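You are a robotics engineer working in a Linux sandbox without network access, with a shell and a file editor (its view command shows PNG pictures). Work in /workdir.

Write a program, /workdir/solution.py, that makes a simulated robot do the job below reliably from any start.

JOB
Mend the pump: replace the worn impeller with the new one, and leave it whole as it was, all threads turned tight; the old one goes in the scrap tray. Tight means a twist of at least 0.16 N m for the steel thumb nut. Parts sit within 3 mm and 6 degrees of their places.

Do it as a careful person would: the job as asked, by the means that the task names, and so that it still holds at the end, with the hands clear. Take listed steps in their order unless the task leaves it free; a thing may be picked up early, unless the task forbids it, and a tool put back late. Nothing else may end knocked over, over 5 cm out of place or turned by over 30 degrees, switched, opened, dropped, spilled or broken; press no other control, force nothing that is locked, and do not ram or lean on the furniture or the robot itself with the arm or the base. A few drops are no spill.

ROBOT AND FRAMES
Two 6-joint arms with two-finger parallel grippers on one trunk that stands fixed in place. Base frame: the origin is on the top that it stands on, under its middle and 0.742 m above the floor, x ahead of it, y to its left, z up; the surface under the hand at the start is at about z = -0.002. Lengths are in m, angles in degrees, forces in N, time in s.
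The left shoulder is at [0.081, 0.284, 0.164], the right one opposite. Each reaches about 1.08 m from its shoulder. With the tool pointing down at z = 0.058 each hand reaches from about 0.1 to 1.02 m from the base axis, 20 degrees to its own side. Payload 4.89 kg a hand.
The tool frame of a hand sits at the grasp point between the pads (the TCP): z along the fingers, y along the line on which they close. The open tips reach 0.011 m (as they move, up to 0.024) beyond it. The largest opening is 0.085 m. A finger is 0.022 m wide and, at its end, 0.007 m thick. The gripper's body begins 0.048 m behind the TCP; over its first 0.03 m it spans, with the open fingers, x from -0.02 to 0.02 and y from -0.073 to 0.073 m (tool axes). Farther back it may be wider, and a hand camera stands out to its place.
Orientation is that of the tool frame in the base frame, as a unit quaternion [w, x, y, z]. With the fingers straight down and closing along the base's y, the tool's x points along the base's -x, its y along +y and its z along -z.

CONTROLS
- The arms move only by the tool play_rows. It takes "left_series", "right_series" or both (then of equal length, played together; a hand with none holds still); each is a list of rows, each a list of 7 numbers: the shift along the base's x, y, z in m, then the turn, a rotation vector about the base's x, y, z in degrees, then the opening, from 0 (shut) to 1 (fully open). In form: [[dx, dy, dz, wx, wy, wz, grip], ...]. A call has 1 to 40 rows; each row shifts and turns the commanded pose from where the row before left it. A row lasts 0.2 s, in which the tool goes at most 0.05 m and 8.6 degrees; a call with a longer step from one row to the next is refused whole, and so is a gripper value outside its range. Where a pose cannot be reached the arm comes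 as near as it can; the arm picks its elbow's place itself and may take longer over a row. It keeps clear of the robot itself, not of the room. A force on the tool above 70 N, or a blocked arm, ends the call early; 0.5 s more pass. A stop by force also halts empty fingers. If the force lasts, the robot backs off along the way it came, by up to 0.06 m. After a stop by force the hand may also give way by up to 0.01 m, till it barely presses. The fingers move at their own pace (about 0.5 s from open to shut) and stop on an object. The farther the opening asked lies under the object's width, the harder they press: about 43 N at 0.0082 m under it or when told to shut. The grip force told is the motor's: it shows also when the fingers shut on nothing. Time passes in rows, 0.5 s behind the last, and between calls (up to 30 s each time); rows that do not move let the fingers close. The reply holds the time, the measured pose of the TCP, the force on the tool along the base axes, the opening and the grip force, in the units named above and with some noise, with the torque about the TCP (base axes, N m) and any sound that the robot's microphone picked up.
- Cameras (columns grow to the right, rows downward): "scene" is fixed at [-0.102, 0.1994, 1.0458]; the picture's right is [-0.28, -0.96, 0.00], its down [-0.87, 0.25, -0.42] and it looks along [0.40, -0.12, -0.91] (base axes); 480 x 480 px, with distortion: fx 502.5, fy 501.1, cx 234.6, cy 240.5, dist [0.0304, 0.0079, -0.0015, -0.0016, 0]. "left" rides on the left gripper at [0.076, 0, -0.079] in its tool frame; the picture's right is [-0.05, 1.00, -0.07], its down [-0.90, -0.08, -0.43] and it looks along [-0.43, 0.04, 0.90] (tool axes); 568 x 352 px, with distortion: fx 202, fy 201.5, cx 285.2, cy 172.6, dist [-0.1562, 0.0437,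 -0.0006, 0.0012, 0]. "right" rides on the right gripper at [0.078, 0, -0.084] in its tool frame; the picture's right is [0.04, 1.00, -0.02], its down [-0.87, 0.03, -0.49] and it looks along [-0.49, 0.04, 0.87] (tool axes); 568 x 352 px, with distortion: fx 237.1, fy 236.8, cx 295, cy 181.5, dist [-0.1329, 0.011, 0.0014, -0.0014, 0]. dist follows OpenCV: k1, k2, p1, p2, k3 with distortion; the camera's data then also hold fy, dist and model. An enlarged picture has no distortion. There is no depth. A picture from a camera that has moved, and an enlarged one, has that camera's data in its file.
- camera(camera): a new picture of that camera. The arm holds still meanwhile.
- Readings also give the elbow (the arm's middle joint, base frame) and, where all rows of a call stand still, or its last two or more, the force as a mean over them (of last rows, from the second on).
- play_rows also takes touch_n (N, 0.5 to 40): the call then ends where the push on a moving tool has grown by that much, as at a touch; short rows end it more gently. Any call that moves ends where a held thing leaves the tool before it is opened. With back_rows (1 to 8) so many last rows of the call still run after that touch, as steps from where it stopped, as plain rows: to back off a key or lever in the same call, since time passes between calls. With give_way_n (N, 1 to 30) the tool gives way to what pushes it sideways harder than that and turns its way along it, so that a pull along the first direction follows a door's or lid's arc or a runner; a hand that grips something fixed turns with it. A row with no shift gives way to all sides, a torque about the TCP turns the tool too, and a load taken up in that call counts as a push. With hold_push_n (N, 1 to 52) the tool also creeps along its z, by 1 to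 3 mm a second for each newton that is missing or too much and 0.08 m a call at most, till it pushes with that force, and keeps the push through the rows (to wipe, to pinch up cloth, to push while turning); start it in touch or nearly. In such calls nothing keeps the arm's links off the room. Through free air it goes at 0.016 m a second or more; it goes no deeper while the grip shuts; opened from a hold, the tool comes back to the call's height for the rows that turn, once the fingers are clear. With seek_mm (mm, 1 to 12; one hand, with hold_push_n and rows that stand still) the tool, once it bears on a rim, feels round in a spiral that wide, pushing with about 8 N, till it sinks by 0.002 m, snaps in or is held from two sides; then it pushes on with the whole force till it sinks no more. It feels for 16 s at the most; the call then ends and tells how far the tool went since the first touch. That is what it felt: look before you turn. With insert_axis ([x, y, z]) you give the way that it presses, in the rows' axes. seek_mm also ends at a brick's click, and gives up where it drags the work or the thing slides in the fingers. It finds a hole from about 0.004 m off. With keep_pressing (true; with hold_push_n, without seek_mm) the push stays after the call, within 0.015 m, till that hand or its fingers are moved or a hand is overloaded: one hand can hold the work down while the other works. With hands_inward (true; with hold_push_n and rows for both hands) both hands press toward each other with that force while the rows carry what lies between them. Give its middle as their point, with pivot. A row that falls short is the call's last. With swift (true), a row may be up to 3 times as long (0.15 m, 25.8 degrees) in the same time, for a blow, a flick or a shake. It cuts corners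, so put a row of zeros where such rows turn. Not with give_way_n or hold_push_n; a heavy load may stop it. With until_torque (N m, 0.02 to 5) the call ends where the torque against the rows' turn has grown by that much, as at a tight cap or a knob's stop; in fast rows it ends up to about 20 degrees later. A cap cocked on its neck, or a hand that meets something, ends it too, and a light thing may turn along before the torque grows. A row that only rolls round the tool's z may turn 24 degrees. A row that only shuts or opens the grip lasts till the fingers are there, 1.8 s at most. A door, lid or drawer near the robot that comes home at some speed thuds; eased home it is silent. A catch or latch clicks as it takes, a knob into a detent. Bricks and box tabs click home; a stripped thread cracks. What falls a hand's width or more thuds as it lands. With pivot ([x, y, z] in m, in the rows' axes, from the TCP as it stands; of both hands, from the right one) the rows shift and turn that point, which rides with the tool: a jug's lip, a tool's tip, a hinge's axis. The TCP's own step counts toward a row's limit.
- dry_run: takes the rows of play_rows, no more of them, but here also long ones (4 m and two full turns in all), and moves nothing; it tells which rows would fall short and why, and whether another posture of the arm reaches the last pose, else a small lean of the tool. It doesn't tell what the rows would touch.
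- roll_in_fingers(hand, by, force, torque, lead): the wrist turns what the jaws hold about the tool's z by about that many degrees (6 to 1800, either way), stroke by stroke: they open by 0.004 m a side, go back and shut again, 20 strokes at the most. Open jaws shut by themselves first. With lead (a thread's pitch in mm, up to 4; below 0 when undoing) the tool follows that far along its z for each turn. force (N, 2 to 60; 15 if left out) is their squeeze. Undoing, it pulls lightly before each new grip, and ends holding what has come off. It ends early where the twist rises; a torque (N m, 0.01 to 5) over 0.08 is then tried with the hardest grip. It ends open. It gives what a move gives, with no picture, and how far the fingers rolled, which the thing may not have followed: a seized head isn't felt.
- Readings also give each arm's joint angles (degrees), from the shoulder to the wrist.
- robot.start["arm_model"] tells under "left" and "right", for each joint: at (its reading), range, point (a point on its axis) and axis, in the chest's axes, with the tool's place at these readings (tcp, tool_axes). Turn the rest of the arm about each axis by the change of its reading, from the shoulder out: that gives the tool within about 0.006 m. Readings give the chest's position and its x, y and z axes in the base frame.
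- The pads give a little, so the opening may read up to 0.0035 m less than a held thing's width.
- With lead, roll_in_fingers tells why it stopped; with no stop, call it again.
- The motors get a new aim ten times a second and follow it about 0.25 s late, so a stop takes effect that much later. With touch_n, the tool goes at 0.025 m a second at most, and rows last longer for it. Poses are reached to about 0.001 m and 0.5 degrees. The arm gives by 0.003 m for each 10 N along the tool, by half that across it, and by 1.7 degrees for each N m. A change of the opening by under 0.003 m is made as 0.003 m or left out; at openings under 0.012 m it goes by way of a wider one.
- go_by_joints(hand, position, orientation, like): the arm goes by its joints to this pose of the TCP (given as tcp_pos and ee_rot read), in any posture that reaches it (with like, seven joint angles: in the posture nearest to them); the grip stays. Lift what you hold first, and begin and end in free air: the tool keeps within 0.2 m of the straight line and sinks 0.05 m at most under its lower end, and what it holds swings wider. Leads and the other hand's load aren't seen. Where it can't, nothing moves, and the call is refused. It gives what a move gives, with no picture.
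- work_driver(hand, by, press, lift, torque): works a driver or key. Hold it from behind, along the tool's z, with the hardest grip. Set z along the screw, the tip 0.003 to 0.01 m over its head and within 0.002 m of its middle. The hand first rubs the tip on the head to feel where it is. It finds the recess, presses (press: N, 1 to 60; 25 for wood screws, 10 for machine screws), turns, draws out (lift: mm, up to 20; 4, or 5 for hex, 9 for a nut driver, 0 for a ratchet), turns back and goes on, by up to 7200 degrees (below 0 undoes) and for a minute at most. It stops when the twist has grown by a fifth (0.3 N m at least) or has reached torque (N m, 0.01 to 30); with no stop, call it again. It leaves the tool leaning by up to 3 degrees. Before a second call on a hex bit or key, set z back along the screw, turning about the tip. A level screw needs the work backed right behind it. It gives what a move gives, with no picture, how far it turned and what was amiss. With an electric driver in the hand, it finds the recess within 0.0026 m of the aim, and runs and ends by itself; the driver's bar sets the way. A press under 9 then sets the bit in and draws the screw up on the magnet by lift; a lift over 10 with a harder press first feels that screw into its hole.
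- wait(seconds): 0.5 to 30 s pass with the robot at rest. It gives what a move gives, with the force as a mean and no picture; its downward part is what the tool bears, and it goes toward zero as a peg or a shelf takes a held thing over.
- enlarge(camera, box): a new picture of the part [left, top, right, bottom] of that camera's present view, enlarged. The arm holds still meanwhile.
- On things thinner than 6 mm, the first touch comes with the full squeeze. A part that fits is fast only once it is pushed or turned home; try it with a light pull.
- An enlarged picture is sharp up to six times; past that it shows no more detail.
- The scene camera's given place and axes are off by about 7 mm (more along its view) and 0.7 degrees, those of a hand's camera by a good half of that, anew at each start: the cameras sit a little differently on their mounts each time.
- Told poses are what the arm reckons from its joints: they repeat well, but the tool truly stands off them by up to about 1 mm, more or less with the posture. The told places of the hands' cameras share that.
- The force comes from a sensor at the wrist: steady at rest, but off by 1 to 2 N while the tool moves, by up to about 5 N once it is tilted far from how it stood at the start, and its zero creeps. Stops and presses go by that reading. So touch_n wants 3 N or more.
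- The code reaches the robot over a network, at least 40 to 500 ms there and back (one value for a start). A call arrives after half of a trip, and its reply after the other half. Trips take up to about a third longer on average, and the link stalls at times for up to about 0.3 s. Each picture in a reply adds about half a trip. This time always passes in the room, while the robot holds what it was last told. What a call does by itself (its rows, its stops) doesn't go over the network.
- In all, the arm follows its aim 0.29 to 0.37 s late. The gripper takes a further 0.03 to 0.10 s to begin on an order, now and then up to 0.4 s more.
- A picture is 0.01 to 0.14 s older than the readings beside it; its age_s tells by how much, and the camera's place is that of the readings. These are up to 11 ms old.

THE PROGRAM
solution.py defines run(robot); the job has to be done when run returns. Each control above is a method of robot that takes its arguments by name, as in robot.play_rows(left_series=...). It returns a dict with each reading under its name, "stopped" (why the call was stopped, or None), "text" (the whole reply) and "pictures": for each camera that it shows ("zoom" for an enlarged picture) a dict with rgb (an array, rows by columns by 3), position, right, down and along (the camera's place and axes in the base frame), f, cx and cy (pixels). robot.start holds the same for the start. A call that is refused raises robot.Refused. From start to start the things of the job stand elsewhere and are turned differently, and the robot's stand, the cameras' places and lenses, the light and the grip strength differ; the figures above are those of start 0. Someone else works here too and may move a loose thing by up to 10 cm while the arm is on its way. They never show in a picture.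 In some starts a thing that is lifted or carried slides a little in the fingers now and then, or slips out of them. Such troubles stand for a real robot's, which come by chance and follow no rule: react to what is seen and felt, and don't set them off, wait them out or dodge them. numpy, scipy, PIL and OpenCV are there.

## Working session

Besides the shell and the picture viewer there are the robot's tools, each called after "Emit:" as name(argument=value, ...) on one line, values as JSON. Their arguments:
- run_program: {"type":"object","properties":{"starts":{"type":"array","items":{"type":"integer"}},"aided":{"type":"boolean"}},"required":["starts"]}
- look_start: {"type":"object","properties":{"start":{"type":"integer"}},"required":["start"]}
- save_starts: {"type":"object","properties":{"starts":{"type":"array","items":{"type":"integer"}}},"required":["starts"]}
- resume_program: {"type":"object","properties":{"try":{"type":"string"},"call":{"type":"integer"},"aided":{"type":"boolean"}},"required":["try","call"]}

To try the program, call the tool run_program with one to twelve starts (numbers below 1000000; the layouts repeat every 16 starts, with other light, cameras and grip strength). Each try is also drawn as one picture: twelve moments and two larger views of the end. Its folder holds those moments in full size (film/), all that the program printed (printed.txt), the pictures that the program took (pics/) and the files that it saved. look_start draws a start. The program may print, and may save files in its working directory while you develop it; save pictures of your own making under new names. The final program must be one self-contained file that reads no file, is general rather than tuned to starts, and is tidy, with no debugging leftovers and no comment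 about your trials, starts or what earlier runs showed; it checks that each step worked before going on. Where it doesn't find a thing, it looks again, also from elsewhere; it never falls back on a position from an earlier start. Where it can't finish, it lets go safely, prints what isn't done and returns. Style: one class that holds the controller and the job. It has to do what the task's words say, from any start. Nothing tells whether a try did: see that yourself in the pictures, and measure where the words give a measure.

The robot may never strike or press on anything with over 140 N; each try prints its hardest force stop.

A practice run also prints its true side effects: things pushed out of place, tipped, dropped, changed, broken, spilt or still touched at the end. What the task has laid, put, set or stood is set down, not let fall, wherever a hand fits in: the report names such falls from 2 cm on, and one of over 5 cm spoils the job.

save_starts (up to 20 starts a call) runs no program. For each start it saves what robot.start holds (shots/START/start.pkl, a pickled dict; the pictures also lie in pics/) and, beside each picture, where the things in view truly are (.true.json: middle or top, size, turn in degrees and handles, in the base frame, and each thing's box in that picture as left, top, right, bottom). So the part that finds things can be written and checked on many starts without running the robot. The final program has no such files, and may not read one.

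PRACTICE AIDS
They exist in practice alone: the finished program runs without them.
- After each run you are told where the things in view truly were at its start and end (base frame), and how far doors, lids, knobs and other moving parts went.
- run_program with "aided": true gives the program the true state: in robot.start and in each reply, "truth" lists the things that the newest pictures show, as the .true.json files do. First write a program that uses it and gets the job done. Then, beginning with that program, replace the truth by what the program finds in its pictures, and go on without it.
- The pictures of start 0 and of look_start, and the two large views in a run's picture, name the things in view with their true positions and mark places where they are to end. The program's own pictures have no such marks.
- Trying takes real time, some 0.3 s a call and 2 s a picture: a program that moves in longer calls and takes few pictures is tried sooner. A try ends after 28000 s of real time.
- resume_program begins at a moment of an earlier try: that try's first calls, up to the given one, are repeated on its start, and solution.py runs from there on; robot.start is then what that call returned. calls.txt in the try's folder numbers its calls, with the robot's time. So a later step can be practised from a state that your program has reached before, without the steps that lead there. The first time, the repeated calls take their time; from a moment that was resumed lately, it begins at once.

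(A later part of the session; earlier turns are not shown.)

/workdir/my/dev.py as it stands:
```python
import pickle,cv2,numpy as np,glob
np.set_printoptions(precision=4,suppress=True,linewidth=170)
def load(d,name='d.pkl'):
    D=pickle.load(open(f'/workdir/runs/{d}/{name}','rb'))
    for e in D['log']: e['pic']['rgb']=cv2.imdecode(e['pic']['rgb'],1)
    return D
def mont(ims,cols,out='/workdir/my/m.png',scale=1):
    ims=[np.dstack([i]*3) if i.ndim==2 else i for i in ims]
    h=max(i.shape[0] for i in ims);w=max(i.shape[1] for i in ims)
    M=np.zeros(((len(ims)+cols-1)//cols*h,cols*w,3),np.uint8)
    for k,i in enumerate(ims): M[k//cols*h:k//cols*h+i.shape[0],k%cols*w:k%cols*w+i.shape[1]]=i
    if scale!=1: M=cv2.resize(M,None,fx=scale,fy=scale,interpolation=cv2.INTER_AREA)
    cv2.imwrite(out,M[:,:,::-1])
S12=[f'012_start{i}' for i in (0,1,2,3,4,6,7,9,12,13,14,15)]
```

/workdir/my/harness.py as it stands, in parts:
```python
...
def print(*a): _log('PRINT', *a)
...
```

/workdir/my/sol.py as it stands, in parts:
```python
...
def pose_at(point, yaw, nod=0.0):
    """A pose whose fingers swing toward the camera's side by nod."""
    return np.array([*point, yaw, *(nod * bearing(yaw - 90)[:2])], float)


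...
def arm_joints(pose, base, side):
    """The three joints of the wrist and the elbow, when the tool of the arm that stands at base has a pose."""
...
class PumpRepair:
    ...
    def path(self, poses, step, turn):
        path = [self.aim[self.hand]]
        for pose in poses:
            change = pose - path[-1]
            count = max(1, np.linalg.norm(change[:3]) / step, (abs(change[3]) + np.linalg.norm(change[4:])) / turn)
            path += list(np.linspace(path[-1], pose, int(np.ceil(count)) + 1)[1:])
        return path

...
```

```bash
cd /workdir && cat > my/t30.py <<'E'
import re,glob,pickle,numpy as np,sys
sys.path.insert(0,'/workdir/my')
for r in sorted(glob.glob('runs/023_*')):
    L=open(r+'/log.txt').read().split('\n')
    d=pickle.load(open(r+'/d.pkl','rb')); s=pickle.loads(d['saved'][max(d['saved'])])
    b,sc=s['bench'],s['scale']
    out=[]
    for l in L:
        m=re.search(r'< sight True <(thumb nut|housing) pump \[\s*(\S+)\s+(\S+)\s+(\S+?)\s*\]',l)
        if m: out.append('%s%.1f'%(m[1][0],(float(m[4])-b-sc*(0.1275 if m[1][0]=='t' else 0.1435))*1e3))
        m=re.search(r'< press_home <(new impeller|shaft cap) pump \[\s*(\S+)\s+(\S+)\s+(\S+?)\s*\]',l)
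        if m: out.append('%s%.1f'%(m[1][0],(float(m[4])-b-sc*(0.0905 if m[1][0]=='n' else 0.1045))*1e3))
        m=re.search(r"heard: (\w+)",l)
        if m: out.append(m[1])
        m=re.search(r"'by': 1800.*fingers rolled: (\S+)'",l)
        if m: out.append('r'+m[1].split("'")[0])
    print(r[9:],'%.3f'%sc,s['hand'],((s['studs'][:,2]-b-sc*0.1275)*1e3).round(1),' '.join(out))
E
python3 my/t30.py; grep -h "heard" runs/023_start2/log.txt | head -3; python3 - <<'E'
import pickle
s=pickle.load(open('/workdir/shots/0/start.pkl','rb')); print([k for k in s])
E
```

```text
start0 0.959 right [0.9 2.  2.3] h0.0 pop snap h-0.3 r1190.0 r673.0 t1.5 r1200.0 r605.0 t1.2 r1200.0 r661.0 t1.2
start10 0.953 right [1.4 1.5 1.7] h0.0 pop snap h-0.1 r1200.0 r1094.0 t0.6 r1090.0 r1090.0 r135.0 t1.0 r1190.0 r1136.0 t1.0
start11 0.990 right [0.4 0.6 0.4] h-0.0 pop snap h-0.1 r1200.0 r604.0 t0.4 r1190.0 r619.0 t0.4 r1200.0 r578.0 t0.3
start12 0.985 right [1.5 1.6 0.7] h0.0 pop snap h-0.3 r1190.0 r956.0 t1.0 r1200.0 r965.0 t0.5 r1200.0 r966.0 t0.9
start13 0.988 right [2.7 1.8 2. ] h-0.0 pop snap
start14 0.999 right [0.9 1.6 1.2] h0.0 pop snap h0.3 r1090.0 r1090.0 r25.0 t1.1 r1190.0 r971.0 t0.8 r1200.0 r988.0 t0.5
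start2 0.942 right [0.5 1.3 2.2] h0.0 pop snap h0.1 r1190.0 r712.0 t0.9 r1021.0 r913.0 t0.6 r1200.0 r714.0 t0.9
start5 1.013 right [1.5 1.7 0.9] h-0.0 pop snap h0.2 r1190.0 r652.0 t1.2 r1200.0 r662.0 t0.5 r1200.0 r684.0 t0.9
start6 0.950 right [1.  1.7 1.4] h0.0 pop snap h0.1 r1190.0 r1082.0 t1.7 r0.0 t0.9 r1190.0 r1107.0 t1.6 r0.0 t1.0 r1200.0 r1117.0 t1.3
start7 1.058 right [3.3 1.4 3.2] h0.0 pop snap h0.1 r1210.0 r1068.0 t1.3 r1200.0 r1123.0 t1.3 r1210.0 r1108.0 t1.9 r10.0 t1.4
start8 1.022 right [0.8 0.7 0.7] h-0.0 pop snap h0.1 r1200.0 r867.0 t1.0
start9 1.060 right [3.5 2.5 2. ] h-0.0 pop snap h0.3 r1200.0 r1143.0 t1.5 r0.0 t1.6 r0.0 t1.1 r1190.0 r1133.0 t1.3 r1200.0 r1143.0 t1.6 r8.0 t2.0 r8.0 t2.0 r8.0 t1.5 r8.0 t2.2
 190  634.4      . play 21  [  0.2018   0.042    0.1511 235.5384] F [0.2, -0.5, -0.8] Tz -0.02 o 0.0145 g 45.3 ['heard: pop']
 319  832.9      . play 20 {'hold_push_n': 52} [  0.2018   0.0432   0.122  235.7945] F [-9.2, -12.0, 53.3] Tz 0.02 o 0.0 g 34.6 ['heard: snap']
['stopped', 'text', 'time_s', 'left_tcp_pos', 'left_ee_rot', 'left_force', 'left_wrist_torque', 'left_opening', 'left_grasp_force', 'left_joint angles', 'left_elbow', 'right_tcp_pos', 'right_ee_rot', 'right_force', 'right_wrist_torque', 'right_opening', 'right_grasp_force', 'right_joint angles', 'right_elbow', 'chest position', 'chest axes', 'pictures', 'arm_model']
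```

```bash
cd /workdir && ls runs/023_start8/film/; python3 - <<'E'
import json,glob,collections
c=collections.Counter()
for f in glob.glob('/workdir/shots/*/pics/*scene.true.json')+glob.glob('/workdir/pics/*scene*.true.json'):
    d=json.load(open(f))
    for o in (d if isinstance(d,list) else d.get('things',d.get('truth',[]))):
        if 'new imp' in o['name']: c[o.get('tilt')]+=1
print(c)
E
sed -i 's/< press_home </< press_home +</' my/t30.py; python3 my/t30.py | cut -c1-90; grep -n "sight\|find_face" runs/023_start8/log.txt | sed -n '30,40p' | cut -c1-120; cat my/pm.py
```

```text
00_0s.png
01_23s.png
02_47s.png
03_73s.png
04_100s.png
05_127s.png
06_284s.png
07_480s.png
08_679s.png
09_883s.png
10_1088s.png
11_1362s.png
Counter({0: 34})
start0 0.959 right [0.9 2.  2.3] h0.0 pop n0.4 snap s0.4 h-0.3 r1190.0 r673.0 t1.5 r1200.0
start10 0.953 right [1.4 1.5 1.7] h0.0 pop n0.3 snap s0.6 h-0.1 r1200.0 r1094.0 t0.6 r1090
start11 0.990 right [0.4 0.6 0.4] h-0.0 pop n0.9 snap s1.0 h-0.1 r1200.0 r604.0 t0.4 r1190
start12 0.985 right [1.5 1.6 0.7] h0.0 pop n0.8 snap s1.2 h-0.3 r1190.0 r956.0 t1.0 r1200.
start13 0.988 right [2.7 1.8 2. ] h-0.0 pop n0.5 snap
start14 0.999 right [0.9 1.6 1.2] h0.0 pop n0.8 snap s1.2 h0.3 r1090.0 r1090.0 r25.0 t1.1 
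start2 0.942 right [0.5 1.3 2.2] h0.0 pop n1.0 snap s1.2 h0.1 r1190.0 r712.0 t0.9 r1021.0 
start5 1.013 right [1.5 1.7 0.9] h-0.0 pop n0.6 snap s0.7 h0.2 r1190.0 r652.0 t1.2 r1200.0
start6 0.950 right [1.  1.7 1.4] h0.0 pop n-0.0 snap s-0.0 h0.1 r1190.0 r1082.0 t1.7 r0.0 
start7 1.058 right [3.3 1.4 3.2] h0.0 pop n1.1 snap s1.2 h0.1 r1210.0 r1068.0 t1.3 r1200.0
start8 1.022 right [0.8 0.7 0.7] h-0.0 pop n0.5 snap s0.7 h0.1 r1200.0 r867.0 t1.0
start9 1.060 right [3.5 2.5 2. ] h-0.0 pop n1.4 snap s1.7 h0.3 r1200.0 r1143.0 t1.5 r0.0 t
85:  72   93.7    < find_face <face s0.90 f0.88 z0.9940 [0.1552 0.0025 0.1285]>
88:  75   99.5    < find_face <face s0.76 f0.76 z0.9855 [0.2421 0.0511 0.1319]>
89:  76   99.5    < find_face <face s0.59 f0.70 z0.9866 [0.1583 0.101  0.1313]>
90:  77   99.5    < find_face <face s0.88 f0.94 z0.9886 [0.1571 0.0036 0.1313]>
93:  80  104.2    < find_face <face s0.56 f0.69 z0.9862 [0.2422 0.0501 0.1326]>
94:  81  104.2    < find_face <face s0.61 f0.76 z0.9899 [0.1587 0.0999 0.1323]>
95:  82  104.2    < find_face <face s0.68 f0.80 z0.9896 [0.1576 0.0027 0.1323]>
98:  85  109.5    < find_face <face s0.60 f0.48 z0.9900 [0.242  0.0506 0.1298]>
99:  86  109.5    < find_face <face s0.42 f0.55 z0.9889 [0.1578 0.0999 0.1298]>
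100:  87  109.5    < find_face <face s0.75 f0.82 z0.9882 [0.1572 0.0027 0.1298]>
103:  90  114.8    < find_face <face s0.70 f0.85 z0.9896 [0.2417 0.0511 0.1305]>
import sys; sys.path.insert(0,'/workdir/my')
from dev import *
cols=int(sys.argv[1]); scale=float(sys.argv[2]); ims=[]
for a in sys.argv[3:]:
    if 'start' in a: L={e['n']:e for e in load(a)['log']}; run=a
    else:
        im=L[int(a)]['pic']['rgb'].copy(); cv2.putText(im,run[4:]+' '+a,(4,22),0,0.7,(255,255,0),2); ims.append(im)
mont(ims,cols,scale=scale)
```

View /workdir/runs/023_start8/film.png

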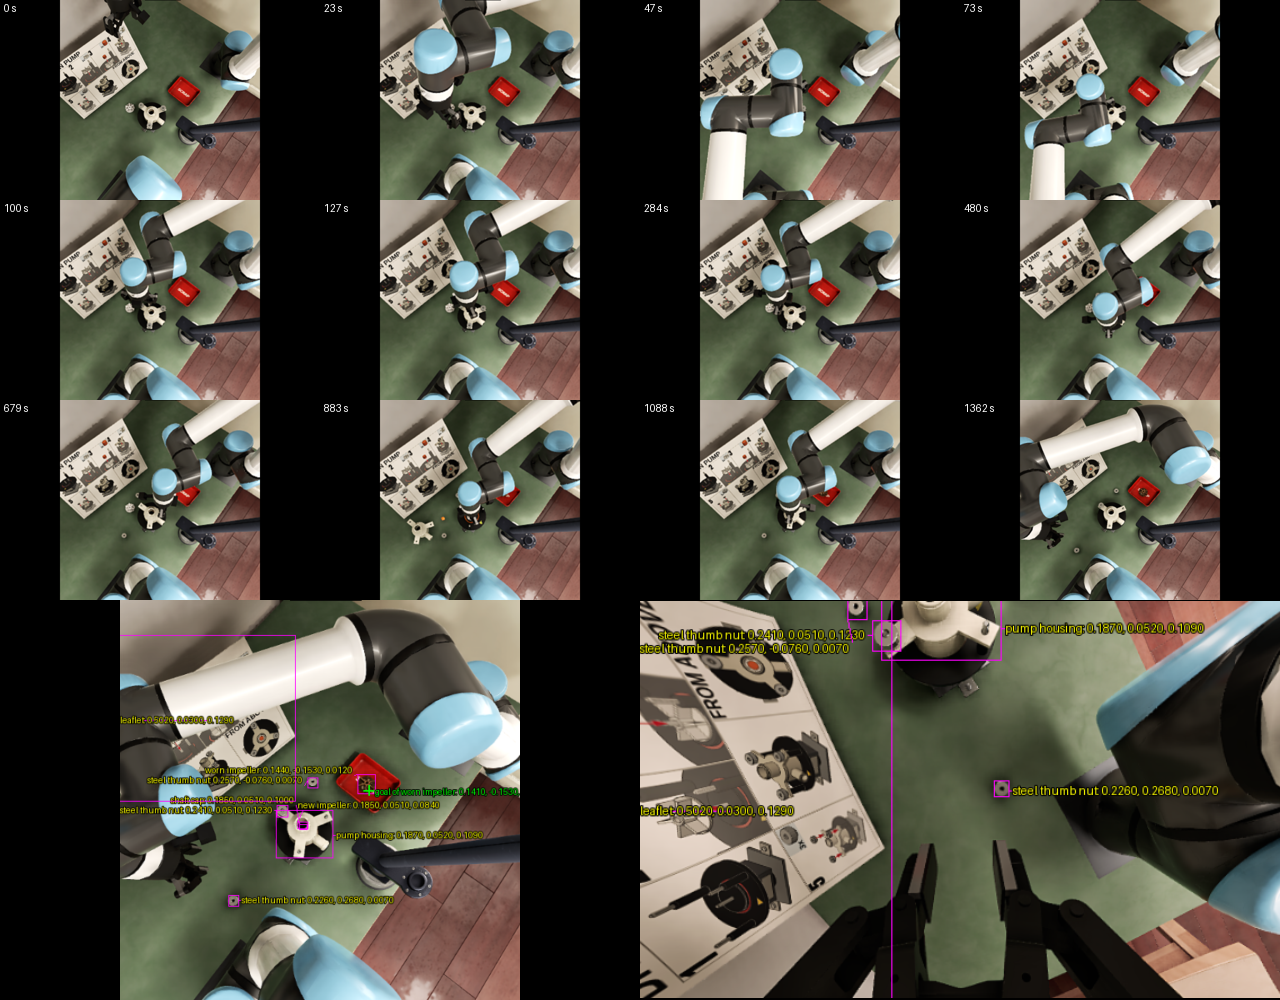

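```bash
cd /workdir && cat my/t25.py; cat my/t26.py; cat my/dev.py | head -40; cd my; python3 - <<'E'
from sol import *
np.set_printoptions(precision=3,suppress=True)
for y in (0.3,0.42,0.46,0.5):
  print(y, arm_joints(pose_at([0.44,y,0.48],180),np.array([0.06,0.42,0]),1).tolist().__repr__()[:0], arm_joints(pose_at([0.44,y,0.48],180),np.array([0.06,0.42,0]),1).ravel())
import pickle,glob
for r in sorted(glob.glob('../runs/023_*')):
    d=pickle.load(open(r+'/d.pkl','rb')); s=pickle.loads(d['saved'][max(d['saved'])]); print(r[-7:],{k:round(v,3) for k,v in s['bench_end'].items()},end=' | ')
E
```

```text
from t24 import *
S=[]
for i in (0,1,2,9,19,7,12):
    d=D[i]; part=mk(d); c=np.array(d['truth']['centre']); st=part.body[:,0].max()/7
    places=np.vstack([level_grid(c+UP*z,0.001,st).reshape(-1,3) for z in (-0.001,0,0.001)])
    s,m,a=find_lying(d['pics'][:4],part,places); print(i,round(s,2),((m-c)*1e3).round(1),a.round(2))
    V=[]
    for p in d['pics']:
        f=frame_along(m-p['position']); v=in_frame(p,m,f.T); V.append((f,edge_field(v,0*UP,0.02,0.00045)[1]))
    S.append((d,part,a,V))
def sc(q,d,part,V,x):
    s=d['scale']*1e-3; part.body=np.array([(q[0],q[6],q[1]),(q[2],q[1],q[5])])*s; part.circles=np.array([(q[3],0),(q[4],q[5])])*s
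    r=0
    for f,F in V:
        o,w=outline(part,f@unit(x[3:])); r+=(read_field(F,((f@x[:3])[:2]*.01+o)/.00045)@w).real
    return r/len(V)
q=np.array([11.6,9.5,7,3.7,3.7,13.8,0]); X=[np.r_[0,0,0,a] for _,_,a,_ in S]
for it in range(3):
    q=optimize.minimize(lambda q:-sum(sc(q,d,p,V,x) for (d,p,a,V),x in zip(S,X)),q,method='Nelder-Mead',options=dict(initial_simplex=q+.4*np.eye(8,7),maxfev=200)).x
    R=[optimize.minimize(lambda x:-sc(q,d,p,V,x),x,method='Nelder-Mead',options=dict(initial_simplex=x+.05*np.eye(7,6),maxfev=100)) for (d,p,a,V),x in zip(S,X)]; X=[r.x for r in R]
    print(q.round(2),[round(-r.fun,2) for r in R])
from t24 import *
import collections
def col(p,c,r):
    pts=level_grid(c,r*0.7,r/6); v=np.median(sample(log_colours(p),p,pts).reshape(-1,3)@np.array([[1,-1,0],[1,0,-1.]]).T,0); return v
R=collections.defaultdict(list)
for f in sorted(glob.glob('/workdir/runs/02[12]*/d.pkl')):
    for e in pickle.load(open(f,'rb'))['log']:
        if 'sight' not in e['tag']: continue
        p=dict(e['pic']); p['rgb']=cv2.imdecode(p['rgb'],1); p=remounted(p,e['err'])
        for o in e['truth'] or []:
            k={'new impeller':.0225,'shaft cap':.0079,'steel thumb nut':.0115,'pump housing':.03}.get(o['name'])
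            if k and o['centre'][2]<0.05 and np.abs(project(p,o['centre'])-(284,176)).max()<60: R[o['name']].append(col(p,np.array(o['centre']),k))
for d in D:
    if d['name']=='worn': R['worn']+=[col(p,np.array(d['truth']['centre']),.0225) for p in d['pics']]
for k,v in R.items(): print(k,len(v),np.percentile(v,[0,10,50,90,100],axis=0).T.round(2).tolist())
import pickle,cv2,numpy as np,glob
np.set_printoptions(precision=4,suppress=True,linewidth=170)
def load(d,name='d.pkl'):
    D=pickle.load(open(f'/workdir/runs/{d}/{name}','rb'))
    for e in D['log']: e['pic']['rgb']=cv2.imdecode(e['pic']['rgb'],1)
    return D
def mont(ims,cols,out='/workdir/my/m.png',scale=1):
    ims=[np.dstack([i]*3) if i.ndim==2 else i for i in ims]
    h=max(i.shape[0] for i in ims);w=max(i.shape[1] for i in ims)
    M=np.zeros(((len(ims)+cols-1)//cols*h,cols*w,3),np.uint8)
    for k,i in enumerate(ims): M[k//cols*h:k//cols*h+i.shape[0],k%cols*w:k%cols*w+i.shape[1]]=i
    if scale!=1: M=cv2.resize(M,None,fx=scale,fy=scale,interpolation=cv2.INTER_AREA)
    cv2.imwrite(out,M[:,:,::-1])
S12=[f'012_start{i}' for i in (0,1,2,3,4,6,7,9,12,13,14,15)]
0.3  [ 0.44   0.3    0.722  0.34   0.297  0.722  0.336  0.423  0.722 -0.029
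  0.417  0.579]
0.42  [ 0.44   0.42   0.722  0.346  0.385  0.722  0.302  0.504  0.722 -0.041
  0.382  0.575]
0.46  [ 0.44   0.46   0.722  0.35   0.416  0.722  0.294  0.529  0.722 -0.034
  0.373  0.576]
0.5  [ 0.44   0.5    0.722  0.355  0.447  0.722  0.288  0.555  0.722 -0.024
  0.367  0.577]
_start0 {'left': np.float64(0.657), 'right': np.float64(0.589)} | start10 {'left': np.float64(0.657), 'right': np.float64(0.529)} | start11 {'left': np.float64(0.657), 'right': np.float64(0.633)} | start12 {'left': np.float64(0.657), 'right': np.float64(0.564)} | start13 {'left': np.float64(0.657), 'right': np.float64(0.551)} | start14 {'left': np.float64(0.657), 'right': np.float64(0.496)} | _start2 {'left': np.float64(0.657), 'right': np.float64(0.591)} | _start5 {'left': np.float64(0.677), 'right': np.float64(0.619)} | _start6 {'left': np.float64(0.657), 'right': np.float64(0.533)} | _start7 {'left': np.float64(0.525), 'right': np.float64(0.66)} | _start8 {'left': np.float64(0.657), 'right': np.float64(0.595)} | _start9 {'left': np.float64(0.657), 'right': np.float64(0.628)} | 
```

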